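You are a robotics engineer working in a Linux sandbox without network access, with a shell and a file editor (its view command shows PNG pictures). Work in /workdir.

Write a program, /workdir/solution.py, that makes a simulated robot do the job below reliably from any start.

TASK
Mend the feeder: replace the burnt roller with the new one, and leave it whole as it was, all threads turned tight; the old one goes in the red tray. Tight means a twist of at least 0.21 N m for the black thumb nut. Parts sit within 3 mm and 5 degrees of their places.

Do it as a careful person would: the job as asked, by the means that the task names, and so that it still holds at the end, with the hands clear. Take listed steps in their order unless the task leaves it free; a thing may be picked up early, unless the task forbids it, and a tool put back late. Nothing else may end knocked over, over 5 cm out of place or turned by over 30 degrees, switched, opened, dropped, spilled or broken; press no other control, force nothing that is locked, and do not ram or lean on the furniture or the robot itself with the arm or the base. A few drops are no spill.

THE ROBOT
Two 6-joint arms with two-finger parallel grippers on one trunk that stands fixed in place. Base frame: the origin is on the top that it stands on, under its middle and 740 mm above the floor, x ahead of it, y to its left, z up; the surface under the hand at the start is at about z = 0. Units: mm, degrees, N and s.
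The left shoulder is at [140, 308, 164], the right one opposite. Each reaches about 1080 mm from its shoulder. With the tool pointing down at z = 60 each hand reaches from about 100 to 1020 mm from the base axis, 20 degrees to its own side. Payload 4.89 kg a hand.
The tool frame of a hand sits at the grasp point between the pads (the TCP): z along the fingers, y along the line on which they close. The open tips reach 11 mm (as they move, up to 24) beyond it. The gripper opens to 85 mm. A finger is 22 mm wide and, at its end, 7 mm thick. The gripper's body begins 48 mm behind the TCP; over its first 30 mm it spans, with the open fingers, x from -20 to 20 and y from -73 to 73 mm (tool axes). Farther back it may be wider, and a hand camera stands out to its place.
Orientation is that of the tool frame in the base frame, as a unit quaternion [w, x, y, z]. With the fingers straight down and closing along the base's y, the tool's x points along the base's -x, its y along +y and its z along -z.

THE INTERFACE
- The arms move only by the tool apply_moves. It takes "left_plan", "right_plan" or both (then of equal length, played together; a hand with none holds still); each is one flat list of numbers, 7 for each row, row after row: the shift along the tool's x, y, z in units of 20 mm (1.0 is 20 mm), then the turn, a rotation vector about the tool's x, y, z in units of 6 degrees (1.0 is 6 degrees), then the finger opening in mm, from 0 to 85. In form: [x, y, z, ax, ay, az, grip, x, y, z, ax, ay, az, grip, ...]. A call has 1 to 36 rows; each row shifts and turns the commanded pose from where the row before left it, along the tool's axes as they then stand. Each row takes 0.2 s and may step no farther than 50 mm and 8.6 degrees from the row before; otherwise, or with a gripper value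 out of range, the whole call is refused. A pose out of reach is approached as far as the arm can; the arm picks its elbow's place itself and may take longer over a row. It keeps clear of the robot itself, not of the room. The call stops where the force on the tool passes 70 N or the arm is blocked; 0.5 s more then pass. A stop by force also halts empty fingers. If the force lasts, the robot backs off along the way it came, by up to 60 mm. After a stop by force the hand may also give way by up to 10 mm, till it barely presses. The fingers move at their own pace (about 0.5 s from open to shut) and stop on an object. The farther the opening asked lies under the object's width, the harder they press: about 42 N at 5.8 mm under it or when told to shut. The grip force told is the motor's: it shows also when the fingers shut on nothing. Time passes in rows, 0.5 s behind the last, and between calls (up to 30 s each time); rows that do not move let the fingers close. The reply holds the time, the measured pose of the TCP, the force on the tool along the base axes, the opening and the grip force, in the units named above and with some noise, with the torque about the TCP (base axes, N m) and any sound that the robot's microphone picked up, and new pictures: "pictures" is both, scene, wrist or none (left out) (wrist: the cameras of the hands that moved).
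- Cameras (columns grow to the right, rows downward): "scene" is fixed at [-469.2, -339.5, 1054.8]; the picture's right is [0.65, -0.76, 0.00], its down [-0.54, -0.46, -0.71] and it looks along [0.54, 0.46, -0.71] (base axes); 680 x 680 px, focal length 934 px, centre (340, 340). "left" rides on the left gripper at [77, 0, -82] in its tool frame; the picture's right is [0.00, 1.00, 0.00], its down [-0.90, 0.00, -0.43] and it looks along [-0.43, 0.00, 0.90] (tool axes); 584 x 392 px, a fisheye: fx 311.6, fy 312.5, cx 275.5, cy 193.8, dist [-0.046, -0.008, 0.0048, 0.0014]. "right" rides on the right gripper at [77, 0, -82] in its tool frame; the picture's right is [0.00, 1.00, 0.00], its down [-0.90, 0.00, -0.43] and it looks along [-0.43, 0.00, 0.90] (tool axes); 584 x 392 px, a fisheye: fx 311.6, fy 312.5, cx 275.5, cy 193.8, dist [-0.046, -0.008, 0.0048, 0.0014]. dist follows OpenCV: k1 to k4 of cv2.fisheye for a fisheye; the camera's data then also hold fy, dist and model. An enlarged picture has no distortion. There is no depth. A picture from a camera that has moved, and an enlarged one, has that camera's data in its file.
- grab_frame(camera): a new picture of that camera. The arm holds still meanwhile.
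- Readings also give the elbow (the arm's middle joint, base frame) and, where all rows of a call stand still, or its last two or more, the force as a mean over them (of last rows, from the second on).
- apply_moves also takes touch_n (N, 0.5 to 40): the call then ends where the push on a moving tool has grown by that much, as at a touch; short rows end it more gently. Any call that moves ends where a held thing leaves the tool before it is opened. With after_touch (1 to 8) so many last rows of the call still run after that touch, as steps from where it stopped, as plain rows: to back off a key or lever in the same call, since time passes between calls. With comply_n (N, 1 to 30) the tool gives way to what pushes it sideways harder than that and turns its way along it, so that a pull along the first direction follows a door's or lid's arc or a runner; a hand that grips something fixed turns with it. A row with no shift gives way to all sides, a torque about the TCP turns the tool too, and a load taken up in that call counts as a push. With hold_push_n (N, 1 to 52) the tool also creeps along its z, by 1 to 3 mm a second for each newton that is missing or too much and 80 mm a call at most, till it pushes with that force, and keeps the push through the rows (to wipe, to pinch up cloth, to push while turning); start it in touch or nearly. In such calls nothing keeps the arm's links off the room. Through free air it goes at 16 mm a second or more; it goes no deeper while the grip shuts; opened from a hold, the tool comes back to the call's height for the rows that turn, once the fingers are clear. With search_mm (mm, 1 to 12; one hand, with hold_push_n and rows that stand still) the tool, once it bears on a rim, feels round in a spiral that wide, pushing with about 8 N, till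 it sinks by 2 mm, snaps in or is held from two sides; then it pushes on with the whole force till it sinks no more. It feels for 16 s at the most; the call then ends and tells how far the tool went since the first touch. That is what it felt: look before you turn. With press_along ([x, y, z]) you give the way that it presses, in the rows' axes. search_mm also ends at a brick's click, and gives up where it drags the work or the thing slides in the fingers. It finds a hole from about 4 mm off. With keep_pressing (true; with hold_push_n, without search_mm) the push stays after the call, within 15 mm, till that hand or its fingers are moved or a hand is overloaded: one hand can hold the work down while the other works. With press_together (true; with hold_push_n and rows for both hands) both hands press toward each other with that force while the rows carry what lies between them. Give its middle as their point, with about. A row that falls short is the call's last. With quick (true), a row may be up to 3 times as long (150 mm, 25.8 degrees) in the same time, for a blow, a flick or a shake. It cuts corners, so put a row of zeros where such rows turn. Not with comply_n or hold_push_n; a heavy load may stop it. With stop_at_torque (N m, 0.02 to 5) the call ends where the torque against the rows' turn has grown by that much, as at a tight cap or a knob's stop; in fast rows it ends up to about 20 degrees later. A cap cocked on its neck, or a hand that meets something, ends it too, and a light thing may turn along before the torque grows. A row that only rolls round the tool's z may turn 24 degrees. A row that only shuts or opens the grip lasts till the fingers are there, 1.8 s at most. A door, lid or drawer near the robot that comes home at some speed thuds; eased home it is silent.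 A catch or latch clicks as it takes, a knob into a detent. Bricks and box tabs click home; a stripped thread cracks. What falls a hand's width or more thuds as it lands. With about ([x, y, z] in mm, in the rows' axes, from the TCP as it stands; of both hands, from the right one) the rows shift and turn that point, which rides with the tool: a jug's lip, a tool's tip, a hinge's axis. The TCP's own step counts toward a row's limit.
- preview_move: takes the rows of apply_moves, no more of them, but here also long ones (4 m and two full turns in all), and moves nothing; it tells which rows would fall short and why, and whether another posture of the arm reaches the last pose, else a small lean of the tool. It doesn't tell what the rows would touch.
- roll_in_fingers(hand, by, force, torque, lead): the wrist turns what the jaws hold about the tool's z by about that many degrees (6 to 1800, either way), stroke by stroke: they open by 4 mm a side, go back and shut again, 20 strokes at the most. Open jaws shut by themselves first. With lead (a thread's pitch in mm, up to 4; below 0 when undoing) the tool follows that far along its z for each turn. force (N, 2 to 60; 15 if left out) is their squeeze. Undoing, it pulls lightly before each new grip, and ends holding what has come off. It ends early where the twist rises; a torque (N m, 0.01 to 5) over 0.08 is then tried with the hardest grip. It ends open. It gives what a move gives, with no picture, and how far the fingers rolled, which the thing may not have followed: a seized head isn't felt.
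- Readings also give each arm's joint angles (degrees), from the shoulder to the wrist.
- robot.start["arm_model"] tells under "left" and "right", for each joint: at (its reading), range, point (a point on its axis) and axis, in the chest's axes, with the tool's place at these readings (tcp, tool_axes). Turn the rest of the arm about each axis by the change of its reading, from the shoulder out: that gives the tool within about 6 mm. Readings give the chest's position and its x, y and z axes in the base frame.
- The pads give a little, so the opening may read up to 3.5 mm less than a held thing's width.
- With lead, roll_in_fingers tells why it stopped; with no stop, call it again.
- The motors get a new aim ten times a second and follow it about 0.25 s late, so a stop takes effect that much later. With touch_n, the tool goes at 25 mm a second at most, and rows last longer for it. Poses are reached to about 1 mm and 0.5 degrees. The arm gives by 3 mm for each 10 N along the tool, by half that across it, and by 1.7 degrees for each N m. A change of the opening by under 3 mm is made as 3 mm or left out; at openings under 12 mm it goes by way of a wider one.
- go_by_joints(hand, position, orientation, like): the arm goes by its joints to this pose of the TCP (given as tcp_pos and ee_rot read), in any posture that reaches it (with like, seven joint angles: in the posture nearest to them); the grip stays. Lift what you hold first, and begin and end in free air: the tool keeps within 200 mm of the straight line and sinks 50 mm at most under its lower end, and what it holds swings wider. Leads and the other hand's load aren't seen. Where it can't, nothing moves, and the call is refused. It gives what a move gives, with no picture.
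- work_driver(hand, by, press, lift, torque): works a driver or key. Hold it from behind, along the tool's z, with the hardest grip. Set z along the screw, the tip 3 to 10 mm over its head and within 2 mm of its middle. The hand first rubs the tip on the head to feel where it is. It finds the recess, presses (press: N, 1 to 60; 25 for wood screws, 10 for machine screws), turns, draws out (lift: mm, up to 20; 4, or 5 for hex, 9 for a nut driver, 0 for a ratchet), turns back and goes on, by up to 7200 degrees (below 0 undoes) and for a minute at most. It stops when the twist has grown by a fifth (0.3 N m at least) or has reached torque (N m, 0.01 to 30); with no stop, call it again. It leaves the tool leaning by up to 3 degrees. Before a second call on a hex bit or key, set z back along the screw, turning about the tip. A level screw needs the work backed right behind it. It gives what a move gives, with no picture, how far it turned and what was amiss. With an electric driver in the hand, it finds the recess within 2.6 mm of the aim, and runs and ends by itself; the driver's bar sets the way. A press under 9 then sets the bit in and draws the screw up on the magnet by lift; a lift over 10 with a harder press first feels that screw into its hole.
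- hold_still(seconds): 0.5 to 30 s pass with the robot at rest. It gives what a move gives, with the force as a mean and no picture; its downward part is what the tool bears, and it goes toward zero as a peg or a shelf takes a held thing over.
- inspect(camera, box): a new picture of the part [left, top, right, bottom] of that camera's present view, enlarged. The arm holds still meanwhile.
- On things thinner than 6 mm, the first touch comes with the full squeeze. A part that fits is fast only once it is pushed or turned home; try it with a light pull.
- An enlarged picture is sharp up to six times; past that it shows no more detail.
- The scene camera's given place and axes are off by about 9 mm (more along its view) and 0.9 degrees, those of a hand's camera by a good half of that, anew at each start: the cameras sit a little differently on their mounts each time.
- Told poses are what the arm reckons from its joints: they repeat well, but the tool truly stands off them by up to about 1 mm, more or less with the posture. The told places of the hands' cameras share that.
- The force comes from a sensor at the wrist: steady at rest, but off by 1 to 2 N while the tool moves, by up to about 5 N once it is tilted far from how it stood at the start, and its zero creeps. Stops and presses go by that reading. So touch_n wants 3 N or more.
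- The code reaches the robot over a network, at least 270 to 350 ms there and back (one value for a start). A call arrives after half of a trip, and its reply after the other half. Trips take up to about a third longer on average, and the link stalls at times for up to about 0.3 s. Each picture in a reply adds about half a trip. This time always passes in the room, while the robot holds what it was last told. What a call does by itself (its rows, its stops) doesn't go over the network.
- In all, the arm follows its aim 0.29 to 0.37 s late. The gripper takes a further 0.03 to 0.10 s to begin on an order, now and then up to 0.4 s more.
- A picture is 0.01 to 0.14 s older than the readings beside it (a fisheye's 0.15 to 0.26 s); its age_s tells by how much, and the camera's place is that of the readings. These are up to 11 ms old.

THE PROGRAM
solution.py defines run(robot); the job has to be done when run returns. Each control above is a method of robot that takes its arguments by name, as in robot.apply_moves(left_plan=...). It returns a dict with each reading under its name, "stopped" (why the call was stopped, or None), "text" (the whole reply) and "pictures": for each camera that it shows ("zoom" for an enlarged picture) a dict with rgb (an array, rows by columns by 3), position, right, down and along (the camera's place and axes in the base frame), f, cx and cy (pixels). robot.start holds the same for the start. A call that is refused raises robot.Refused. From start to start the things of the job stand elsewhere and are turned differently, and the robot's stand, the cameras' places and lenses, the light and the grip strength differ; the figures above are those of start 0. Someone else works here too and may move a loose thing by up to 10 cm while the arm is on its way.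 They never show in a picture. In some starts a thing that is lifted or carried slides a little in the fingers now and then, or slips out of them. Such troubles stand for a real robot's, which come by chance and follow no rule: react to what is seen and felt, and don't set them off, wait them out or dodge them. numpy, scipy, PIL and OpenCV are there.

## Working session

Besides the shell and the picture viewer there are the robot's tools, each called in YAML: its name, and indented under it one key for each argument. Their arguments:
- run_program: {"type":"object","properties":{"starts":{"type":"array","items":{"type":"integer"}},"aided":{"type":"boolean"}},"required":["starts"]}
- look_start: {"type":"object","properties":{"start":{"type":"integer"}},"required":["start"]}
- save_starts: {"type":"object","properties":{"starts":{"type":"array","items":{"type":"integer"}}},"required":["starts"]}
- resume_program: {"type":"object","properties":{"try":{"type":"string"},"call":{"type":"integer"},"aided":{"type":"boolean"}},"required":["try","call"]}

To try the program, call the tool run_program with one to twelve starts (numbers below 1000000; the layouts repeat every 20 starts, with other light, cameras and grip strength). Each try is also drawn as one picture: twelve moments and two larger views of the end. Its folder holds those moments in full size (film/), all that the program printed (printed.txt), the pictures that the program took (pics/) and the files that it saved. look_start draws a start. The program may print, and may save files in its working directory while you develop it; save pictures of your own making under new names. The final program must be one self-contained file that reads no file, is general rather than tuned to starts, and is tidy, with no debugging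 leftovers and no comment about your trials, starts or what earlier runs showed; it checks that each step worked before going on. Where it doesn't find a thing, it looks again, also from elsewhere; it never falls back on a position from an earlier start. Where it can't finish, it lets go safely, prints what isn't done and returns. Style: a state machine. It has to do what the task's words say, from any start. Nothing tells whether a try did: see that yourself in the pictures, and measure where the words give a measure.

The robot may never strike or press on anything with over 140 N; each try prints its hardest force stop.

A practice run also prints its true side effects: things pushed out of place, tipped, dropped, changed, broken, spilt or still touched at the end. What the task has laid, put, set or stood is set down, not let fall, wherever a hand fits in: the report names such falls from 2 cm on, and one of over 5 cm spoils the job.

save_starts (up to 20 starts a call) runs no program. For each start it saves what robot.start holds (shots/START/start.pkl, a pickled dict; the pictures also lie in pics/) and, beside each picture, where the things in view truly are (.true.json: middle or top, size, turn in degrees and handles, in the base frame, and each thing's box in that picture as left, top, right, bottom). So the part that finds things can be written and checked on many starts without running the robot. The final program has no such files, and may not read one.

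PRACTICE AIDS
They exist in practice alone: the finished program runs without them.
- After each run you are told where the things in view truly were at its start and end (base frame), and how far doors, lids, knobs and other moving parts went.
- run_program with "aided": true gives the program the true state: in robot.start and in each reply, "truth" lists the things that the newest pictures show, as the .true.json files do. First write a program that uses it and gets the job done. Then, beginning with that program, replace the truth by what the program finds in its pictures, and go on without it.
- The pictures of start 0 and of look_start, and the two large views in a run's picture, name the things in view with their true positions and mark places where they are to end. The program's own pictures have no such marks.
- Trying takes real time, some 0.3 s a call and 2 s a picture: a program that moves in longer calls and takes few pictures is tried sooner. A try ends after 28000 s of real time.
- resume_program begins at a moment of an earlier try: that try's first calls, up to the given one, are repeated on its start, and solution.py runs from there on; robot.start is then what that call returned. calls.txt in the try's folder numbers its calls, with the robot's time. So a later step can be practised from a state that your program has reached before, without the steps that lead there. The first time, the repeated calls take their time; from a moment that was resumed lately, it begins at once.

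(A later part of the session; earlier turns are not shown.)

```bash
cd /workdir && cat src/3_vision.py
```

```text
# -------------------------------------------------------------------- vision

TABLE_TINT = np.array([-0.15, -0.10])    # log(red / green) and log(blue / green) of the table top


def ramp(values, zero, one):
    return np.clip((values - zero) / (one - zero), 0, 1)


class Lens:
    """What has been learnt about one camera: its colour cast and how it sits on its mount."""

    def __init__(self):
        self.gains = None
        self.mount = np.eye(4)

    def balance(self, rgb):
        """Takes the colour cast from the green table top, which fills much of a wide view."""
        log = np.log(cv2.GaussianBlur(rgb, (0, 0), 2).astype(np.float32) + 4)
        tint = log[..., ::2] - log[..., 1:2]
        green = (tint.sum(2) < -0.12) & (tint.max(2) < 0.03) & (log[..., 1] > 3.7)
        if green.mean() > 0.03:
            red, blue = np.exp(TABLE_TINT - np.median(tint[green], 0))
            self.gains = np.float32([red, 1, blue])


class View:
    """A picture together with the place of its camera and of the fingers in it."""

    def __init__(self, picture, lens, tool=None, gap=85.0):
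        self.lens, self.tool, self.gap = lens, tool, gap
        self.raw = picture["rgb"]
        self.height, self.width = self.raw.shape[:2]
        self.focal = np.array([picture["f"], picture.get("fy", picture["f"])], float)
        self.centre = np.array([picture["cx"], picture["cy"]], float) - 0.5
        self.bend = picture.get("dist")
        self.told = shift(*picture["position"])
        axes = np.array([picture[k] for k in ("right", "down", "along")], float).T
        self.told[:3, :3] = Rotation.from_matrix(axes).as_matrix()
        if lens.gains is None:
            lens.balance(self.raw)
        self.cache = {}

    @property
    def pose(self):
        return self.told @ self.lens.mount

    def shrink(self, factor):
        size = round(self.width * factor), round(self.height * factor)
        factor = np.divide(size, (self.width, self.height))
        self.raw, (self.width, self.height) = cv2.resize(self.raw, size, interpolation=cv2.INTER_AREA), size
        self.focal, self.centre = self.focal * factor, (self.centre + 0.5) * factor - 0.5

    def moved(self, tool):
        """The same camera, with no picture of its own, for another pose of the tool."""
        view = copy.copy(self)
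        view.told, view.tool = tool @ inverse(self.tool) @ self.told, tool
        return view

    def flat(self, points):
        """Points as an ideal pinhole camera of focal length 1 sees them."""
        local = apply(inverse(self.pose), points)
        return local[..., :2] / np.maximum(local[..., 2:], 1e-3)

    def pixels(self, points):
        flat = self.flat(points)
        if self.bend is not None:
            radius = np.linalg.norm(flat, axis=-1, keepdims=True) + 1e-9
            flat = flat * self.bent(np.arctan(radius)) / radius
        return flat * self.focal + self.centre

    def bent(self, angle):
        return angle * np.polyval([*self.bend[::-1], 1], angle ** 2)

    def on_level(self, pixels, z):
        """Where the rays through these pixels meet the level z; far off if they never do."""
        flat = (np.asarray(pixels, float) - self.centre) / self.focal
        if self.bend is not None:
            radius = np.linalg.norm(flat, axis=-1, keepdims=True) + 1e-9
            angles = np.linspace(0, 1.4, 300)
            flat = flat * np.tan(np.interp(radius, self.bent(angles), angles)) / radius
        rays = np.concatenate([flat, np.ones_like(flat[..., :1])], -1) @ self.pose[:3, :3].T
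        eye = self.pose[:3, 3]
        return eye + rays * ((z - eye[2]) / np.minimum(rays[..., 2:], -1e-3))

    def within(self, pixels, border=2):
        x, y = pixels[..., 0], pixels[..., 1]
        inside = (x > border) & (y > border) & (x < self.width - 1 - border) & (y < self.height - 1 - border)
        if self.bend is not None:
            inside &= np.linalg.norm((pixels - self.centre) / self.focal, axis=-1) < 0.93
        return inside

    def scale(self, point):
        """Pixels per mm at that point."""
        return self.focal[0] / np.linalg.norm(np.asarray(point) - self.pose[:3, 3])

    def sample(self, image, pixels):
        pixels = np.clip(pixels, -1e4, 1e4).astype(np.float32)
        return cv2.remap(image, pixels[..., 0], pixels[..., 1], cv2.INTER_LINEAR,
                         borderMode=cv2.BORDER_REPLICATE)

    def fingers(self):
        return [] if self.tool is None else [apply(self.tool, s) for s in finger_solids(self.gap)]

    def in_front(self, solids):
        """The parts of these convex solids that lie before the camera."""
        for solid in solids:
            depth = apply(inverse(self.pose), solid)[:, 2] - 10
            front = depth > 0
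            if front.any():
                share = (depth[front, None] / (depth[front, None] - depth[~front]))[..., None]
                cuts = solid[front, None] * (1 - share) + solid[~front] * share
                yield np.vstack([solid[front], cuts.reshape(-1, 3)])

    def cover(self, solids):
        """The pixels that these convex solids would cover."""
        mask = np.zeros((self.height, self.width), np.uint8)
        for solid in self.in_front(solids):
            corners = solid[hull_of(self.flat(solid))[0]]
            rim = np.linspace(corners, np.roll(corners, -1, 0), 16, endpoint=False, axis=1)
            cv2.fillPoly(mask, [np.int32(np.clip(self.pixels(rim.reshape(-1, 3)), -3e4, 3e4) * 8)], 1, shift=3)
        return mask > 0

    def clear(self):
        """The pixels that show the room rather than the fingers or the lens's rim."""
        if "clear" not in self.cache:
            grid = np.stack(np.meshgrid(np.arange(self.width), np.arange(self.height)), -1)
            self.cache["clear"] = self.within(grid, 0) & ~self.cover(self.fingers())
        return self.cache["clear"]

    def rgb(self):
        if "rgb" not in self.cache:
            gains = 1 if self.lens.gains is None else self.lens.gains
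            self.cache["rgb"] = cv2.GaussianBlur(self.raw.astype(np.float32) * gains, (0, 0), 1.0)
        return self.cache["rgb"]

    def colour(self, name):
        """From 0 to 1 for each pixel: how well it fits the named colour."""
        if name not in self.cache:
            hue, purity, light = cv2.split(cv2.cvtColor(self.rgb(), cv2.COLOR_RGB2HSV))
            purity = purity * light / (light + 6)

            def near(middle, half, least):
                off = np.abs(wrap(hue - middle))
                return ramp(off, half * 1.2 + 1, half * 0.8 - 1) * ramp(purity, least * 0.7, least * 1.3)

            green = near(135, 50, 0.07) * ramp(purity, 0.5, 0.4)
            usual = np.median(light[green > 0.5]) if (green > 0.5).mean() > 0.01 else np.percentile(light, 70)
            makers = {
                "green": lambda: green,
                "orange": lambda: near(20, 11, 0.30) * ramp(light / usual, 0.35, 0.55),
                "tan": lambda: near(31, 13, 0.25),
                "brown": lambda: near(20, 25, 0.16) * ramp(light / usual, 1.0, 0.8),
                "brass": lambda: near(46, 17, 0.42),
                "blue": lambda: near(210, 22, 0.35),
                "red": lambda: near(358, 12, 0.28),
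                "black": lambda: ramp(light / usual, 0.72, 0.45) * ramp(purity * light / usual, 0.2, 0.12)
                * (1 - green * ramp(light / usual, 0.2, 0.35)),
                "grey": lambda: (1 - green) * ramp(purity, 0.36, 0.24) * ramp(light / usual, 0.3, 0.5),
                "white": lambda: (1 - green) * ramp(purity, 0.25, 0.17) * ramp(light / usual, 0.8, 1.0),
            }
            self.cache[name] = np.float32(makers[name]())
        return self.cache[name]


def hull_of(flat):
    """The corners of the convex hull, in order, and the outward normals of its sides."""
    order = cv2.convexHull(np.float32(flat), returnPoints=False)[:, 0]
    sides = np.roll(flat[order], -1, 0) - flat[order]
    normals = np.c_[sides[:, 1], -sides[:, 0]] / (np.linalg.norm(sides, axis=1, keepdims=True) + 1e-12)
    if normals[0] @ (flat[order].mean(0) - flat[order[0]]) > 0:
        normals = -normals
    return order, normals


def outline(view, kind, pose, blockers):
    """Points on a thing's visible rims, their outward normals in the picture, and which lie on holes."""
    solids, count = kind.at(pose), len(kind.solids)
    rims = solids + [apply(pose, hole) for hole in kind.holes]
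    shapes = [view.flat(solid) for solid in [*rims, *view.in_front(blockers)]]
    hulls = [hull_of(flat) for flat in shapes]
    step = 4 / view.focal[0]
    points, sides, owners = [], [], []
    for index, rim in enumerate(rims):
        order, normals = hulls[index]
        ring = np.append(order, order[0])
        along = np.append(0, np.cumsum(np.linalg.norm(np.diff(shapes[index][ring], axis=0), axis=1)))
        marks = np.arange(min(step, along[-1]) / 2, along[-1], max(step, along[-1] / 400))
        side = np.searchsorted(along, marks) - 1
        share = ((marks - along[side]) / (along[side + 1] - along[side]))[:, None]
        points.append(rim[ring[side]] * (1 - share) + rim[ring[side + 1]] * share)
        sides.append(rim[ring[side + 1]] - rim[ring[side]])
        owners.append(np.c_[np.full(len(side), index), normals[side]])
    points, sides, owners = np.vstack(points), np.vstack(sides), np.vstack(owners)
    flat, pixels, on_hole = view.flat(points), view.pixels(points), owners[:, 0] >= count
    keep = view.within(pixels, 5)
    for index, (order, normals) in enumerate(hulls):
        outside = (flat @ normals.T - (shapes[index][order] * normals).sum(1)).max(1)
        if index < count:
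            keep &= (owners[:, 0] == index) | on_hole | (outside > 0.02 * step)
        elif index >= len(rims):
            keep &= outside > 1.2 * step
    tangent = view.pixels(points + 0.1 * sides / np.linalg.norm(sides, axis=1, keepdims=True)) - pixels
    normals = np.c_[tangent[:, 1], -tangent[:, 0]] / (np.linalg.norm(tangent, axis=1, keepdims=True) + 1e-12)
    normals *= np.sign((normals * owners[:, 1:]).sum(1, keepdims=True))
    return points[keep], normals[keep], on_hole[keep]


def find_edges(view, colour, drab, pixels, normals, reach):
    """How far along each normal the colour ends, in pixels, and how clearly (0 to 1)."""
    offsets = np.arange(-math.ceil(reach) - 4, math.ceil(reach) + 5.0)
    probes = pixels[:, None] + offsets[:, None] * normals[:, None]
    member, rgb = view.sample(view.colour(colour), probes), view.sample(view.rgb(), probes)
    ends = np.maximum(member[:, :-8], member[:, 1:-7]) - np.minimum(member[:, 8:], member[:, 7:-1])
    ends = np.clip(ends, drab[:, None], 1)
    slope = np.linalg.norm(rgb[:, 2:] - rgb[:, :-2], axis=2)
    score = ends * np.sqrt(slope[:, 3:-3]) * np.exp(-0.5 * (offsets[4:-4] / reach) ** 2)
    row, best = np.arange(len(pixels)), score.argmax(1)
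    peak = best + 3
    for _ in range(2):
        peak = peak + np.stack([slope[row, peak + k] for k in (-1, 0, 1)]).argmax(0) - 1
    before, top, after = (slope[row, peak + k] for k in (-1, 0, 1))
    fine = np.clip(0.5 * (before - after) / np.minimum(before - 2 * top + after, -1e-6), -0.5, 0.5)
    return offsets[peak + 1] + fine, ramp(ends[row, best], 0.1, 0.45) * ramp(top, 2.5, 7)


def fit(kind, pose, views, doubt, reaches, blockers=(), mount_doubt=(0,) * 6):
    """Lays a thing's outline on the pictures; returns its pose and how well that is supported.

    The support is the share of the rim that agrees, along or across the thing, whichever is less.
    doubt tells how far the pose may be off in its own six axes, and reaches how far from the
    outline each round looks for edges. With mount_doubt, the camera's seat is corrected as well.
    """
    lens = views[0].lens
    sigma = np.array([*doubt, *mount_doubt], float)
    free = np.flatnonzero(sigma)
    first_mount, state, support = lens.mount, np.zeros(12), 0.0

    def misses(trial):
        lens.mount = nudged(first_mount, trial[6:])
        placed = nudged(pose, trial[:6])
        return np.concatenate([((view.pixels(apply(placed, points)) - found) * normals).sum(1) / scale
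                               for view, points, normals, found, scale, _ in rims])

    for reach in reaches:
        placed, rims = nudged(pose, state[:6]), []
        for view in views:
            points, normals, on_hole = outline(view, kind, placed, view.fingers() + list(blockers))
            if len(points) > 8:
                pixels, scale = view.pixels(points), view.scale(placed[:3, 3])
                off, clarity = find_edges(view, kind.colour, np.where(on_hole, 1, kind.drab),
                                          pixels, normals, max(2, reach * scale))
                rims.append((view, apply(inverse(placed), points), normals,
                             pixels + off[:, None] * normals, scale, clarity))
        if not rims:
            return placed, 0.0
        clarity = np.concatenate([rim[5] for rim in rims])
        grain = np.concatenate([np.full(len(rim[5]), max(reach * 0.35, 0.7 / rim[4])) for rim in rims])
        miss = misses(state)
        slopes = np.stack([(misses(state + 0.01 * np.eye(12)[k]) - miss) / 0.01 for k in free], 1)
        step = np.zeros(len(free))
        for _ in range(6):
            weight = 0.2 * clarity / grain ** 2 / (1 + ((miss + slopes @ step) / grain) ** 2 / 2) ** 2
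            step = -np.linalg.solve(slopes.T @ (slopes * weight[:, None]) + np.diag(sigma[free] ** -2),
                                    slopes.T @ (weight * miss) + state[free] / sigma[free] ** 2)
        state[free] += step
        agrees, telling = (np.abs(misses(state)) < 2 * grain + 0.3) & (clarity > 0.3), slopes[:, :2] ** 2
        support = float((agrees @ telling / (telling.sum(0) + 1)).min())
    return nudged(pose, state[:6]), support


def fit_standing(kind, pose, view, blockers, doubt=10.0):
    """Fits a thing that rests at a known height, so that only its place and its turn are open."""
    reaches = [reach for reach in (12, 9, 6, 4, 2.5) if reach <= doubt] + ([2.5] if kind is TRAY else [1.5, 1, 0.7])
    sigma = (doubt, doubt, 0, 0, 0, 10 if kind.period else 0)
    seeds = (0, -15, 15) if kind is NUT else (0,)
    return max((fit(kind, pose @ turn(z=seed), [view], sigma, reaches, blockers) for seed in seeds),
               key=lambda result: result[1])


def find(kind, view, blockers, level=0.0):
    """Every place where a thing of this kind seems to stand in a wide view, as (score, pose)."""
    seen = view.clear() & ~view.cover(blockers)
    mask = cv2.morphologyEx(np.uint8((view.colour(kind.colour) > 0.5) & seen), cv2.MORPH_CLOSE, np.ones((3, 3)))
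    for contour in cv2.findContours(mask, cv2.RETR_EXTERNAL, cv2.CHAIN_APPROX_NONE)[0]:
        if cv2.contourArea(contour) < 20:
            continue
        blob = cv2.drawContours(np.zeros_like(mask), [contour], 0, 1, cv2.FILLED) > 0
        ground = view.on_level(contour[:, 0], level + 0.6 * kind.height)
        (x, y), (length, width), angle = cv2.minAreaRect(np.float32(ground[:, :2]))
        pose = shift(x, y, level) @ turn(z=angle if length >= width else angle + 90)
        if math.hypot(x, y) < 1100 and 0.3 < blob.sum() / (view.cover(kind.at(pose)).sum() + 1) < 1.8:
            pose, support = fit_standing(kind, pose, view, blockers, 12)
            shape = view.cover(kind.at(pose))
            around = (cv2.dilate(np.uint8(shape), np.ones((15, 15))) > 0) & ~shape & seen
            on_table = 1 if level else ramp(view.colour("green")[around].sum() / (around.sum() + 1), 0.15, 0.5)
            yield support * on_table * (shape & blob).sum() / (shape | blob).sum(), pose


def find_leaflet(views, feeder):
    """Tries the leaflet's face at every place behind the feeder; None if it fits nowhere."""
    def face(across, up):
        return np.array([(x, -96.5 + 0.457 * s, max(0.0, 0.889 * s)) for x in across for s in up])

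    inner = np.vstack([face(range(-195, 196, 65), (12, 100, 200)), face((-195, 195), (50, 150))])
    outer = np.vstack([face(range(-195, 196, 65), (-30,)), face((-228, 228), (12, 50, 100, 150))])
    places = apply(feeder, [(u, v, 0) for u in range(-400, 401, 12) for v in range(150, 560, 12)])
    best = (0.4 * len(inner), None)
    for yaw in heading(feeder) + np.arange(-60, 61, 4):
        score = np.zeros(len(places))
        for view in views:
            sheet = np.float32(view.clear()) * (view.colour("white") - view.colour("green"))
            sheet = cv2.copyMakeBorder(sheet[1:-1, 1:-1], 1, 1, 1, 1, cv2.BORDER_CONSTANT)
            for sign, points in ((1, inner), (-1, outer)):
                pixels = view.pixels(places[:, None] + apply(turn(z=yaw), points))
                score += sign * view.sample(sheet, pixels).sum(1)
        if score.max() > best[0]:
            best = (score.max(), shift(*places[score.argmax()]) @ turn(z=yaw))
    return best[1]


class Table:
    """A map of where bare table top has been seen."""

    CELL = 10.0
    CORNER = np.array([-500.0, -1200.0])

    def __init__(self):
        x, y = np.meshgrid(np.arange(170), np.arange(240), indexing="ij")
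        self.cells = np.dstack([x * self.CELL + self.CORNER[0], y * self.CELL + self.CORNER[1], 0 * x])
        self.bare = np.zeros(x.shape, bool)

    def read(self, view, blockers=()):
        """Which cells the view shows, and which of them are green."""
        pixels = view.pixels(self.cells)
        shown = view.sample(np.float32(view.clear() & ~view.cover(blockers)), pixels) > 0.99
        shown &= view.within(pixels) & (np.linalg.norm(view.flat(self.cells), axis=-1) < 1.8)
        return shown, shown & (view.sample(cv2.GaussianBlur(view.colour("green"), (0, 0), 1.5), pixels) > 0.5)

    def add(self, view):
        self.bare |= self.read(view)[1]

    def room_at(self, points):
        """How far the bare top reaches round each point."""
        tidy = cv2.medianBlur(np.uint8(self.bare), 3)
        room = cv2.distanceTransform(np.pad(tidy[1:-1, 1:-1], 1), cv2.DIST_L2, 5) * self.CELL
        index = np.int32(np.round((np.asarray(points)[..., :2] - self.CORNER) / self.CELL))
        return room[np.clip(index[..., 0], 0, room.shape[0] - 1), np.clip(index[..., 1], 0, room.shape[1] - 1)]
```

```bash
cd /workdir && cat src/4_room.py src/5_hand.py
```

```text
# ----------------------------------------------------------------- clearance
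# The moving hand is a set of balls (x, y, z, radius); what it must not meet are Obstacles.

Obstacle = namedtuple("Obstacle", "back half round")
Posture = namedtuple("Posture", "swing roll span housing upper_arm forearm wrist")

ROLL_LIMIT = 168.0
UPPER_ARM, FOREARM = 425.0, 392.2
TIGHTEST_FOLD = 153.0    # the wrist comes no nearer to the shoulder than this


def crate(pose, xs, ys, zs, is_round=False):
    low, high = np.array([xs, ys, zs], float).T
    return Obstacle(inverse(pose @ shift(*(low + high) / 2)), (high - low) / 2, is_round)


def rod(a, b, radius):
    along = np.subtract(b, a, dtype=float)
    pose = shift(*a) @ turn(z=math.degrees(math.atan2(along[1], along[0])))
    pose = pose @ turn(y=math.degrees(math.atan2(math.hypot(*along[:2]), along[2])))
    return crate(pose, (-radius, radius), (-radius, radius), (0, np.linalg.norm(along)), True)


TRUNK = [rod((0, 0, 0), (0, 0, 78), 56), crate(np.eye(4), (-100, 76), (-32, 32), (70, 100)),
         rod((0, 0, 100), (-100, 0, 620), 22), rod((-100, 0, 620), (-100, 0, 1100), 28)]


def obstacles_of(thing):
    kind, pose = thing.kind, thing.pose
    if kind is TRAY:
        return ([crate(pose, xs, (-50, 50), (0, 35)) for xs in ((-65, -60), (60, 65))]
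                + [crate(pose, (-65, 65), ys, (0, 35)) for ys in ((-50, -45), (45, 50))])
    if kind is LEAFLET:
        return [crate(pose @ shift(y=-105) @ turn(x=-27), (-225, 225), (0, 200), (-10, 310))]
    solids = kind.solids if kind is FEEDER else [np.vstack(kind.solids)]
    return [crate(pose, *zip(solid.min(0), solid.max(0)), is_round=kind.period < 180) for solid in solids]


def distances(balls, obstacles):
    """For each ball, the distance from its surface to the nearest obstacle."""
    back, half, is_round = (np.array(column) for column in zip(*obstacles))
    local = np.abs(balls[:, :3] @ back[:, :3, :3].transpose(0, 2, 1) + back[:, None, :3, 3])
    local[is_round, :, :2] = np.linalg.norm(local[is_round, :, :2], axis=2, keepdims=True) * [1, 0]
    over = local - half[:, None]
    return (np.linalg.norm(np.maximum(over, 0), axis=2) + np.minimum(over.max(2), 0)).min(0) - balls[:, 3]


def carried(pose, balls):
    return np.c_[apply(pose, balls[:, :3]), balls[:, 3]]


def beads(a, b, radius, count):
    return np.c_[np.linspace(a, b, count), np.full(count, radius)]


def hand_balls(gap):
    """The gripper with its camera, in the tool's frame; all but the finger tips with some margin."""
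    tip = tip_reach(gap)
    balls = [(82, 0, -94, 26), (55, 0, -112, 18), (-50, 0, -102, 30), (0, 0, -105, 45),
             (0, 0, -140, 46), (0, 0, -175, 48), (0, 0, -210, 48)]
    for side in (-1, 1):
        balls += [(x, side * (gap / 2 + 4), tip - z, 4.5) for x in (-7, 7) for z in (4.5, 14, 26)]
        balls += [(0, side * (gap / 2 + 8), tip - z, 8) for z in (13, 26)]
        balls += [(0, side * (gap / 2 + 16), tip - 50, 19), (0, side * 18, -70, 24),
                  (0, side * 50, -66, 24), (0, side * 48, -90, 24)]
    return np.array(balls, float)


def load_balls(kind):
    radius = kind.width / 2
    end = kind.length / 2 - radius
    return np.vstack([beads((-end, 0, z), (end, 0, z), radius + 2, 9 if kind.long else 1)
                      for z in (0.35 * kind.height, 0.65 * kind.height)])


def base_of(side):
    return shift(60, 420 * side)


def swing_to(side, wrist):
    """The heading of the arm on this side (1 left, -1 right) when its wrist is at that point."""
    x, y = wrist[:2] - base_of(side)[:2, 3]
    return math.atan2(y, x) + side * math.asin(min(1.0, 133.5 / math.hypot(x, y)))


def upright_tool(side, place, roll):
    """The tool pointing down at a place, with the arm's last joint at this angle."""
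    return shift(*place[:3, 3]) @ turn(z=math.degrees(swing_to(side, place[:3, 3])) + 180 - roll) @ DOWN


def posture(side, tool):
    """How the arm stands for a pose of its tool; None if it cannot reach it."""
    shoulder, axis = apply(base_of(side), (0, 0, 164)), tool[:3, 2]
    wrist = tool[:3, 3] - 242 * axis
    if math.hypot(*(wrist - shoulder)[:2]) < 150:
        return None
    swing = swing_to(side, wrist)
    ahead = np.array([math.cos(swing), math.sin(swing), 0])
    inward = side * np.array([ahead[1], -ahead[0], 0])
    back = side * np.cross(axis, inward)
    back /= np.linalg.norm(back)
    knuckle = wrist + 99.7 * back
    out, up = (knuckle - shoulder) @ ahead, (knuckle - shoulder)[2]
    span = math.hypot(out, up)
    roll = math.degrees(math.atan2(np.cross(back, tool[:3, 0]) @ axis, back @ tool[:3, 0]))
    if not 122 < span < UPPER_ARM + FOREARM - 15 or abs(swing) > 2.9 or abs(roll) > ROLL_LIMIT + 4:
        return None
    rise = math.atan2(up, out) + math.acos((UPPER_ARM ** 2 + span ** 2 - FOREARM ** 2) / (2 * UPPER_ARM * span))
    elbow = shoulder + UPPER_ARM * (math.cos(rise) * ahead + [0, 0, math.sin(rise)])
    return Posture(math.degrees(swing), roll, span, (shoulder - 60 * inward, shoulder + 205 * inward),
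                   (shoulder + 138 * inward, elbow + 138 * inward),
                   (elbow + 7 * inward, knuckle - 126.5 * inward), (knuckle, wrist))


def own_obstacles(side, stance):
    """The parts of an arm that its own hand could meet."""
    foot = base_of(side)[:3, 3]
    return [rod(foot, foot + (0, 0, 110), 76), rod(*stance.housing, 72), rod(*stance.upper_arm, 68)]


def arm_balls(stance):
    return np.vstack([beads(*stance.upper_arm, 62, 6)[1:], beads(*stance.forearm, 55, 6),
                      beads(stance.forearm[1], stance.wrist[0], 55, 3), beads(*stance.wrist, 55, 2)])


def sweep(side, start, goal, bulge):
    """Poses that swing round the arm's base, rather than cut across it, and unwind the wrist."""
    def polar(pose):
        stance, local = posture(side, pose), inverse(base_of(side)) @ pose
        azimuth = stance.swing + wrap(math.degrees(math.atan2(local[1, 3], local[0, 3])) - stance.swing)
        local = turn(z=-azimuth) @ local
        lean = np.cross((0, 0, -1), local[:3, 2])
        lean *= (180 - lean_of(local)) / (np.linalg.norm(lean) + 1e-9)
        yaw = heading(turn(*-lean) @ local)
        return np.array([azimuth, local[0, 3], local[2, 3], *lean[:2],
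                         180 - stance.roll + wrap(yaw - 180 + stance.roll)])

    def poses(count):
        for share in np.arange(1, count + 1) / count:
            azimuth, radius, z, lean_x, lean_y, yaw = first + share * (last - first)
            radius += bulge * math.sin(share * math.pi)
            yield base_of(side) @ turn(z=azimuth) @ shift(radius, 0, z) @ turn(lean_x, lean_y) @ turn(z=yaw) @ DOWN

    first, last = polar(start), polar(goal)
    fine = [start, *poses(24)]
    widest = np.max([differences(a, b) for a, b in zip(fine, fine[1:])], axis=0)
    return list(poses(max(1, math.ceil(24 * max(widest / (30, 7.8))))))


# ------------------------------------------------------------------ the hand

class Setback(Exception):
    """A step did not go as meant; the job may still be saved."""


class Hand:
    """One arm with its gripper and camera.

    Rows are steps from the commanded pose, which no reading tells. So aim keeps track of it by
    dead reckoning, and a Kalman filter, with doubt as its covariance, trims it by the readings.
    """

    SCATTER = np.diag(np.repeat([0.45, 0.25], 3) ** 2)    # of the tool about the commanded pose

    def __init__(self, robot, name, things):
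        self.robot, self.name, self.things = robot, name, things
        self.side = 1 if name == "left" else -1
        self.other = None
        self.load, self.grip = None, None    # the thing held, and its pose in the tool's frame
        self.barred = []                     # poses at which the arm has met something unseen
        self.lens = Lens()
        self.read(robot.start)
        self.aim, self.doubt, self.opening = self.pose, self.SCATTER, min(self.gap, 85.0)
        self.camera = View(robot.start["pictures"][name], self.lens, self.pose)

    def read(self, reply):
        w, x, y, z = reply[f"{self.name}_ee_rot"]
        self.pose = shift(*reply[f"{self.name}_tcp_pos"])
        self.pose[:3, :3] = Rotation.from_quat([x, y, z, w]).as_matrix()
        self.force = np.array(reply.get(f"{self.name}_mean force") or reply[f"{self.name}_force"], float)
        self.twist = reply[f"{self.name}_torque"][2]
        self.gap = reply[f"{self.name}_finger_gap"]

    def has_lost_load(self):
        return self.load is not None and self.gap < self.load.kind.width - 4

    # Moving

    def plan(self, poses, openings):
        """The rows that lead through the poses, rounded as the robot rounds them, and their true path."""
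        path, rows = [self.aim], []
        for pose, opening in zip(poses, openings):
            step = step_between(path[-1], pose)
            if abs(step[5]) > 8.5:
                step[[0, 1, 3, 4]] = 0
            step = np.append(step[:3].round(1), step[3:].round(2))
            rows += [*step / (20, 20, 20, 6, 6, 6), opening]
            path.append(nudged(path[-1], step))
        return {f"{self.name}_plan": [float(value) for value in rows]}, path

    def advance(self, aim):
        change = inverse(aim) @ self.aim
        spin, lever = change[:3, :3], np.radians(change[:3, 3])
        carry = np.block([[spin, np.cross(lever, spin.T).T], [0 * spin, spin]])
        self.aim, self.doubt = aim, carry @ self.doubt @ carry.T + 0.02 * self.SCATTER

    def trim(self):
        gain = self.doubt @ inverse(self.doubt + self.SCATTER)
        self.aim = nudged(self.aim, gain @ step_between(self.aim, self.pose))
        self.doubt = self.doubt - gain @ self.doubt

    def play(self, poses, openings=None, **limits):
        """Goes through the poses, one to a row; tells whether a touch or a twist ended it early."""
        openings = openings or [self.opening] * len(poses)
        for first in range(0, len(poses), 36):
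            rows, path = self.plan(poses[first:first + 36], openings[first:])
            reply = self.robot.apply_moves(**rows, **limits)
            self.read(reply)
            stopped, self.opening = reply["stopped"], openings[first:first + 36][-1]
            if stopped:
                legs = [(a, step_between(a, b)) for a, b in zip(path, path[1:])]
                reached, step = min(((nudged(a, step * share), step) for a, step in legs
                                     for share in np.linspace(0, 1, 12)),
                                    key=lambda place: differences(place[0], self.pose).sum())
                self.advance(reached)
                self.doubt = self.doubt + np.outer(step, step) / (step @ step + 1e-6)
            else:
                self.advance(path[-1])
            astray = differences(self.aim, self.pose).max() > 7 + 3 * math.sqrt(self.doubt.trace())
            if astray or "measured" in (stopped or ""):
                self.aim, self.doubt = self.pose, self.SCATTER
            if self.has_lost_load():
                raise Setback(f"the {self.load.kind.name} slipped out of the fingers")
            if astray or (stopped and not limits):
                raise Setback(f"the {self.name} arm did not get there: {stopped or 'it fell short'}")
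            if stopped:
                return True
        return False

    def move(self, goal, stride=20.0, **limits):
        return self.play(line(self.aim, goal, stride), **limits)

    def set_opening(self, opening):
        self.play([self.aim], [min(opening, 85.0)])

    def let_go(self, opening):
        self.load = None
        self.set_opening(opening)

    # Keeping clear

    def surroundings(self, skip=()):
        """Everything but this arm, its load, and the things in skip."""
        obstacles = list(TRUNK)
        for thing in self.things:
            if thing.pose is not None and thing.place in (Place.TABLE, Place.TRAY, Place.ROOM) and thing not in skip:
                obstacles += obstacles_of(thing)
        stance = posture(self.other.side, self.other.aim)
        if stance:
            obstacles += own_obstacles(self.other.side, stance)
            obstacles += [rod(*stance.forearm, 65), rod(stance.forearm[1], stance.wrist[0], 65),
                          rod(*apply(self.other.aim, [(0, 0, 25), (0, 0, -300)]), 110)]
        return obstacles

    def clearance(self, tool, obstacles, gap=None):
        """How much room the arm, the hand and its load have in this pose; below 0 they have none."""
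        stance = posture(self.side, tool)
        balls = carried(tool, hand_balls(gap or self.gap))
        if (stance is None or (balls[:, 2] - balls[:, 3]).min() < 0
                or any(differences(tool, pose).max() < 25 for pose in self.barred)):
            return -math.inf
        if self.load:
            balls = np.vstack([balls, carried(tool @ self.grip, load_balls(self.load.kind))])
        return min(distances(balls, obstacles + own_obstacles(self.side, stance)).min(),
                   distances(arm_balls(stance), obstacles).min(), stance.span - TIGHTEST_FOLD)

    def can_reach(self, poses):
        """Asks the robot, which knows its own body best."""
        poses = poses[::-math.ceil(len(poses) / 36)][::-1]
        reply = self.robot.preview_move(**self.plan(poses, [self.opening] * len(poses))[0])
        return "every row is in reach" in reply["text"]

    def routes(self, goal):
        """Ways to a pose that keep clear of everything, the lowest first."""
        obstacles = self.surroundings()
        margin = np.clip(min(self.clearance(pose, obstacles) for pose in (self.aim, goal)) - 3, -8, 10)

        def clear(poses):
            return all(self.clearance(pose, obstacles) >= margin for pose in poses)

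        for height in (0, 150, 190, 250, 320, 400):
            up, over = (at_height(pose, max(height, pose[2, 3])) for pose in (self.aim, goal))
            rise, fall = line(self.aim, up), line(over, goal)
            if not clear([over, *rise, *fall]):
                return
            for bulge in (0, 70, -70, 150, -150) if height > 150 else (0,):
                if clear(across := sweep(self.side, up, over, bulge)):
                    yield rise + across + fall

    def travel(self, goal, beyond=()):
        """Goes to a pose from which those beyond can be reached; False if there is no way."""
        for poses in itertools.islice(self.routes(goal), 3):
            if self.can_reach(poses + list(beyond)):
                trail = [self.aim, *poses]
                try:
                    self.play(poses)
                except Setback:
                    if not self.has_lost_load():
                        self.back_off(trail)
                    raise
                self.trim()
                return True
        return False

    def back_off(self, trail):
        """Returns a few rows along the way it came, and shuns the place where it was stopped."""
        self.barred.append(self.aim)
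        reached = int(np.argmin([differences(pose, self.aim).sum() for pose in trail]))
        way = [self.aim, *trail[max(0, reached - 4):max(1, reached)][::-1]]
        self.play([pose for a, b in zip(way, way[1:]) for pose in line(a, b)])

    def ranked(self, tools, gap=None, skip=()):
        """Those of the poses that are clear, also from above, the roomiest and nearest first."""
        obstacles, now, merits = self.surroundings(skip), posture(self.side, self.aim), []
        for tool in tools:
            room = min(self.clearance(pose, obstacles, gap) for pose in (tool, hover(tool, 45), hover(tool)))
            if room > 0 and abs(roll := posture(self.side, tool).roll) < ROLL_LIMIT - 8:
                merits.append((min(room, 20) - 0.04 * abs(roll - (now.roll if now else 0)), tool))
        return [tool for _, tool in sorted(merits, key=lambda merit: -merit[0])]

    def go_above(self, tools, height=90.0):
        """Hovers over the first of the poses that the arm can get to, and returns it; else None."""
        for tool in itertools.islice(tools, 16):
            if self.travel(hover(tool, height), line(hover(tool, height), tool)):
                return tool
        return None

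    # Looking

    def look(self):
        picture = self.robot.grab_frame(camera=self.name)["pictures"][self.name]
        return View(picture, self.lens, self.pose, self.gap)

    def zoom(self, solids, margin=12.0):
        """An enlarged picture of the part of the present view that holds these solids."""
        camera, points = self.camera.moved(self.pose), np.vstack(solids)
        pixels = camera.pixels(points)
        low, high = pixels.min(0), pixels.max(0)
        half = np.clip((high - low).max() / 2 + margin * camera.scale(points.mean(0)), 35, 190)
        middle = np.clip((low + high) / 2, half, np.array([camera.width, camera.height]) - half)
        box = [int(value) for value in (*(middle - half), *(middle + half))]
        picture = self.robot.inspect(camera=self.name, box=box)["pictures"]["zoom"]
        view = View(picture, self.lens, self.pose, self.gap)
        view.shrink(min(1.0, 5 / view.scale(points.mean(0))))
        return view


def hover(tool, height=90.0):
    """The pose from which the tool comes in: along its axis, and straight down at the last."""
    return raised(tool, min(height, 20)) @ shift(z=min(0, 20 - height))
```

```bash
cd /workdir && sed -n 1,330p src/6_job.py
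```

```text
# ------------------------------------------------------------------- the job

class State(Enum):
    SURVEY = auto()
    CALIBRATE = auto()
    NEXT = auto()
    IDENTIFY = auto()
    LOCATE = auto()
    UNSCREW = auto()
    PICK = auto()
    PARK = auto()
    SCRAP = auto()
    MOUNT = auto()
    PRESS = auto()
    TIGHTEN = auto()
    CHECK = auto()
    RECOVER = auto()
    GIVE_UP = auto()
    DONE = auto()


OVER_FEEDER = 130.0    # the foot of a load that passes over the feeder stays this high
NUT_OPENING = 38.0
PATIENCE = 40          # states that any one step may take


def grasp_on(kind, pose, yaw=0.0, tilt=0.0):
    """The tool's pose for taking a thing; a tilt below 0 brings the camera's side down."""
    lift = max(kind.tips, 2 + 14 * abs(math.sin(math.radians(tilt))))
    return pose @ shift(z=lift) @ turn(z=yaw) @ DOWN @ turn(y=tilt) @ shift(z=-tip_reach(kind.width))


class Job:
    """Each state is a method that returns the next one; a Setback leads to RECOVER."""

    def __init__(self, robot):
        self.feeder, self.leaflet, self.tray = Thing(FEEDER), Thing(LEAFLET), Thing(TRAY)
        self.wall = Thing(WALL, Place.ROOM)
        self.nuts = [Thing(NUT, Place.FEEDER) for _ in range(2)]
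        self.caps = [Thing(CAP, Place.FEEDER) for _ in range(2)]
        self.guard, self.bar, self.collar, self.old = (
            Thing(kind, Place.FEEDER) for kind in (GUARD, BAR, COLLAR, OLD_ROLLER))
        self.new = Thing(NEW_ROLLER)
        stack = [*self.nuts, self.guard, *self.caps, self.bar, self.collar]
        self.things = [self.feeder, self.leaflet, self.wall, self.tray, *stack, self.old, self.new]
        self.steps = ([(part, Place.TABLE) for part in stack] + [(self.old, Place.TRAY)]
                      + [(part, Place.FEEDER) for part in (self.new, *stack[::-1])])
        self.hands = [Hand(robot, name, self.things) for name in ("left", "right")]
        self.hands[0].other, self.hands[1].other = self.hands[1], self.hands[0]
        self.hand, self.refused = self.hands[0], robot.Refused
        self.table, self.views = Table(), []
        self.effort, self.resume = 0, State.SURVEY
        self.first_grip = None                   # how the load sat in the fingers when it was taken
        self.stroke, self.free_twist = 0, 0.0    # the room for turning a nut, and the twist with none

    @property
    def part(self):
        return self.steps[0][0]

    @property
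    def hurried(self):
        """After many setbacks with one part, the checks by eye give way to those by feel."""
        return self.effort > PATIENCE / 2

    def run(self):
        state = State.SURVEY
        while state is not State.DONE:
            try:
                state = getattr(self, state.name.lower())()
            except (Setback, self.refused) as trouble:
                print(f"Setback in {state.name}: {trouble}.")
                state = State.RECOVER
            self.effort += 1
            if self.effort > PATIENCE and state is not State.DONE:
                state = State.GIVE_UP

    # The states

    def survey(self):
        """Finds the feeder and the leaflet from high up, chooses a hand and moves the other away."""
        hands = sorted(self.hands, key=lambda hand: hand.side * hand.pose[1, 3])
        stances = [posture(hand.side, hand.aim) for hand in hands]
        for hand in hands:
            hand.move(at_height(hand.aim, 410), 35)
        for yaw, tilt in ((180, 25), (180, 0), (240, 10), (120, 10)):
            for hand in hands:
                hand.travel(shift(260, hand.side * 200, 410) @ turn(z=hand.side * yaw) @ DOWN @ turn(y=tilt))
                stances.append(posture(hand.side, hand.aim))
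                self.look_round(hand)
            guard = best_of(match for view in self.views for match in find(GUARD, view, [], 88))
            if guard is not None:
                break
        else:
            raise Setback("the feeder is nowhere to be seen")
        self.place_feeder(guard if guard[:2, 1] @ guard[:2, 3] > 0 else guard @ turn(z=180))
        self.leaflet.pose = find_leaflet(self.views, self.feeder.pose)
        self.place_wall(stances)
        self.hand = self.hands[0 if guard[1, 3] > 0 else 1]
        self.rest(self.hand.other)
        self.resume = State.CALIBRATE
        return State.CALIBRATE

    def calibrate(self):
        """Sees the guard from four sides, which fixes both the feeder's place and the camera's seat."""
        hand, close_ups = self.hand, []
        for roll, height in ((-135, 320), (-45, 180), (45, 320), (135, 180)):
            tools = [upright_tool(hand.side, raised(self.feeder.pose, height + more), roll) for more in (0, 60, 110)]
            if any(hand.clearance(tool, hand.surroundings()) > 12 and hand.travel(tool) for tool in tools):
                self.look_round(hand)
                close_ups.append(hand.zoom(self.guard.solids(), 15))
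        if len(close_ups) < 3:
            raise Setback("the feeder cannot be seen from enough sides")
        seeds = [self.guard.pose @ shift(along) for along in (0, -10, 10, -20, 20, -30, 30)]
        if not any(self.match_guard(seed, close_ups) for seed in seeds):
            hand.lens.mount, self.resume = np.eye(4), State.SURVEY
            raise Setback("the guard's outline does not fit the pictures")
        for thing in (self.tray, self.new):
            if not self.spot(thing, self.views):
                self.search(thing)
        self.resume, self.effort = State.NEXT, 0
        return State.NEXT

    def next(self):
        """Decides what the part whose turn it is still needs."""
        if not self.steps:
            return State.CHECK
        part, goal = self.steps[0]
        if part.pose is None:
            return State.IDENTIFY
        if part.place is Place.LOST:
            return State.LOCATE
        if part.place is Place.HAND:
            return {Place.TABLE: State.PARK, Place.TRAY: State.SCRAP, Place.FEEDER: State.MOUNT}[goal]
        if part.place is not goal:
            return State.UNSCREW if part.kind is NUT and part.place is Place.FEEDER else State.PICK
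        if goal is Place.FEEDER and part.kind in (NUT, CAP) and not part.fast:
            return State.TIGHTEN if part.kind is NUT else State.PRESS
        print(f"The {part.kind.name} is {goal.value}.")
        self.steps.pop(0)
        self.effort = 0
        return State.NEXT

    def identify(self):
        """Tells the burnt roller from the metal one by the colour of their tops."""
        hand, shafts = self.hand, [self.feeder.pose @ shift(u) for u in (-SHAFT, SHAFT)]
        tools = [raised(self.feeder.pose, 100) @ turn(z=yaw) @ DOWN for yaw in range(0, 360, 45)]
        for tool in hand.ranked(tools, skip=[self.feeder])[:4]:
            if hand.travel(hover(tool)):
                view = hand.zoom([apply(shaft, drum(22, (18, 66))) for shaft in shafts])
                brown = [view.sample(view.colour("brown"), view.pixels(apply(shaft, drum(18, (66,))))[None]).mean()
                         for shaft in shafts]
                if max(brown) > 2 * min(brown) + 0.15:
                    shaft = shafts[int(np.argmax(brown))]
                    self.old.pose = self.old.home = raised(shaft, PLATE_TOP)
                    self.collar.pose = self.collar.home = raised(self.old.pose, OLD_ROLLER.height)
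                    return State.NEXT
        raise Setback("it is not clear which roller is burnt")

    def locate(self):
        """Looks for a part that has fallen or been moved: on its own pins, then round about."""
        hand, part = self.hand, self.part
        hand.set_opening(85)
        if apart(part.pose, part.home) < 80 and self.sits_on_pins(part):
            part.place = Place.FEEDER
        else:
            self.search(part)
            part.place = Place.TABLE
        print(f"Found the {part.kind.name} {part.place.value}.")
        return State.NEXT

    def unscrew(self):
        """Turns a nut off stroke by stroke, with a light pull after each to feel whether it is free."""
        hand, nut = self.hand, self.part
        span = self.go_above_nut(nut, -1)
        if not self.confirm(nut, 3):
            raise Setback("the thumb nut is not on its stud")
        nut.home, weight = at_height(nut.pose, nut.home[2, 3]), hand.force[2]
        lag = (heading(nut.pose) - heading(hand.aim)) % 45
        grasp = grasp_on(NUT, nut.pose, heading(hand.aim) + lag - heading(nut.pose))
        self.go_down_on(grasp, NUT_OPENING)
        self.close_on(nut)
        for stroke in [span - lag] + [span] * math.ceil(11 * 360 / span):
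            poses = helix(hand.aim, -stroke, PITCH if hand.aim[2, 3] < grasp[2, 3] + 9 else 0)
            hand.play(poses + [raised(poses[-1], 2.5)] * 4)
            if hand.force[2] - weight > -3:
                self.take_up(nut, inverse(grasp) @ nut.pose)
                return State.NEXT
            self.grip_anew(poses[-1], span)
        raise Setback("the thumb nut does not come off")

    def pick(self):
        """Takes a part off the feeder or up from the table."""
        hand, part = self.hand, self.part
        grasp = self.reach_for(part)
        self.go_down_on(grasp, part.kind.opening)
        grip = inverse(grasp) @ part.pose
        if part.place is not Place.FEEDER and not self.hurried and not self.is_still_there(part):
            raise Setback(f"the {part.kind.name} is no longer between the fingers")
        self.close_on(part)
        grip[::2, 3] = (inverse(hand.pose) @ part.pose)[::2, 3]
        if part.place is Place.FEEDER:
            held = hand.pose @ grip
            part.home = shift(*held[:2, 3], part.home[2, 3]) @ turn(z=heading(held))
            self.new.home = self.old.home
        self.take_up(part, grip)
        return State.NEXT

    def park(self):
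        """Sets the part in the hand down on a bare piece of the table."""
        hand, part = self.hand, self.hand.load
        for place in itertools.islice(self.bare_places(part.kind), 40):
            yaws = range(0, 360, 180 if part.kind.long else 30)
            places = [place @ turn(z=yaw) for yaw in yaws]
            if not hand.ranked([grasp_on(part.kind, place) for place in places], part.kind.opening):
                continue
            tool = hand.go_above(hand.ranked([place @ inverse(hand.grip) for place in places], part.kind.opening)[:3])
            if tool is not None and self.looks_bare(place, part.kind):
                self.set_down(tool, Place.TABLE)
                return State.NEXT
        raise Setback(f"there is no room for the {part.kind.name}")

    def scrap(self):
        """Stands the burnt roller in the tray, after a fresh look at where that is."""
        hand, part = self.hand, self.hand.load
        for _ in range(5):
            before = self.tray.pose
            tool = hand.go_above(self.ways_into_tray(hand.grip), 110)
            if tool is None:
                part.tilts = [tilt for tilt in (0, -15, -30, 15, 30)
                              if differences(grip := inverse(grasp_on(part.kind, np.eye(4), 0, tilt)), hand.grip)[1] > 5
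                              and next(self.ways_into_tray(grip), None) is not None]
                print("The burnt roller needs another grip to go into the tray.")
                return State.PARK
            if not self.confirm(self.tray, 12):
                self.search(self.tray)
            elif differences(before, self.tray.pose).max() < 4:
                self.set_down(tool, Place.TRAY)
                return State.NEXT
        raise Setback("the tray is not where it was seen")

    def mount(self):
        """Lowers a part over its pins until it sits."""
        hand, part = self.hand, self.hand.load
        if lean_of(hand.grip) < 177:
            return State.PARK
        height = OVER_FEEDER - part.home[2, 3]
        if part.kind is NUT:
            self.go_above_nut(part, 1, height)
            part.home = part.home @ turn(z=heading(hand.aim @ hand.grip) - heading(part.home))
        seat = part.home @ inverse(hand.grip)
        if not hand.travel(raised(seat, height), [seat]):
            raise Setback("there is no way to the feeder")
        self.free_twist = hand.twist
        if not self.hurried and self.has_slid():
            print(f"The {part.kind.name} has slid in the fingers; taking it anew.")
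            return State.PARK
        self.thread_on(part, seat)
        if part.kind in (NUT, CAP):
            part.place, part.pose, hand.load = Place.FEEDER, part.home, None
        else:
            self.leave(part)
        return State.NEXT

    def press(self):
        """Pushes a cap home."""
        hand, cap = self.hand, self.part
        seat = grasp_on(CAP, cap.home)
        if abs(hand.gap - CAP.width) > 2:
            self.go_down_on(self.reach_for(cap), CAP.opening)
            self.close_on(cap)
        hand.move(raised(hand.aim, -22), 1, touch_n=33)
        left = hand.pose[2, 3] - seat[2, 3]
        if left > 1.5:
            raise Setback(f"the cap stays {left:.1f} mm too high")
        self.leave(cap)
        cap.fast = True
        return State.NEXT

    def tighten(self):
        """Runs a nut down its thread, slowly for the last of it, and turns it tight by the measured twist."""
        hand, nut = self.hand, self.part
        seat = grasp_on(NUT, nut.home)
        if abs(hand.gap - NUT.width) > 2:
            self.go_above_nut(nut, 1)
            self.free_twist = hand.twist
            self.go_down_on(at_height(hand.aim, seat[2, 3] + 0.5), NUT_OPENING)
            self.close_on(nut)
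        left = self.stroke
        for _ in range(math.ceil(12 * 360 / self.stroke)):
            start = hand.aim
            far = start[2, 3] - PITCH * left / 360 > seat[2, 3] + 0.8
            poses = [at_height(pose, max(pose[2, 3], seat[2, 3]))
                     for pose in helix(start, left, PITCH, 22.5 if far else 5)]
            if hand.play(poses, stop_at_torque=0.1) or hand.twist - self.free_twist > 0.1:
                left -= (heading(start) - heading(hand.aim) + 10) % 360 - 10
                left -= self.turn_tight(left)
                if hand.twist - self.free_twist > TIGHT:
                    self.leave(nut)
                    nut.fast = True
                    return State.NEXT
            else:
                left = 0
            back = 45 * math.floor((self.stroke - left) / 45 + 0.01)
            self.grip_anew(shift(*(seat - hand.aim)[:2, 3]) @ hand.aim, -back)
            left += back
        raise Setback("the thumb nut does not get tight")

    def check(self):
        """Looks the finished work over and takes the hand away."""
        hand = self.hand
        hand.set_opening(85)
        for thing in (self.guard, *self.nuts, self.old):
            tools = [grasp_on(thing.kind, thing.pose, yaw) for yaw in range(0, 360, 45)]
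            hand.go_above(hand.ranked([raised(tool, 40) for tool in tools], skip=[self.feeder]))
            if not self.confirm(thing, 2.5 if thing.place is Place.FEEDER else 12):
                print(f"Not confirmed: the {thing.kind.name} {thing.place.value}.")
        hand.travel(at_height(hand.aim, 300))
        print("The feeder is mended.")
        return State.DONE

    def recover(self):
        """Brings the hand back into free air, with its load if it still has it."""
        hand, part = self.hand, self.hand.load
        if hand.has_lost_load():
            fell = hand.pose @ hand.grip
            part.place, part.pose, hand.load = Place.LOST, shift(*fell[:2, 3]) @ turn(z=heading(fell)), None
        elif not part and hand.opening < hand.gap - 3:
            hand.set_opening(hand.gap + 10)
```

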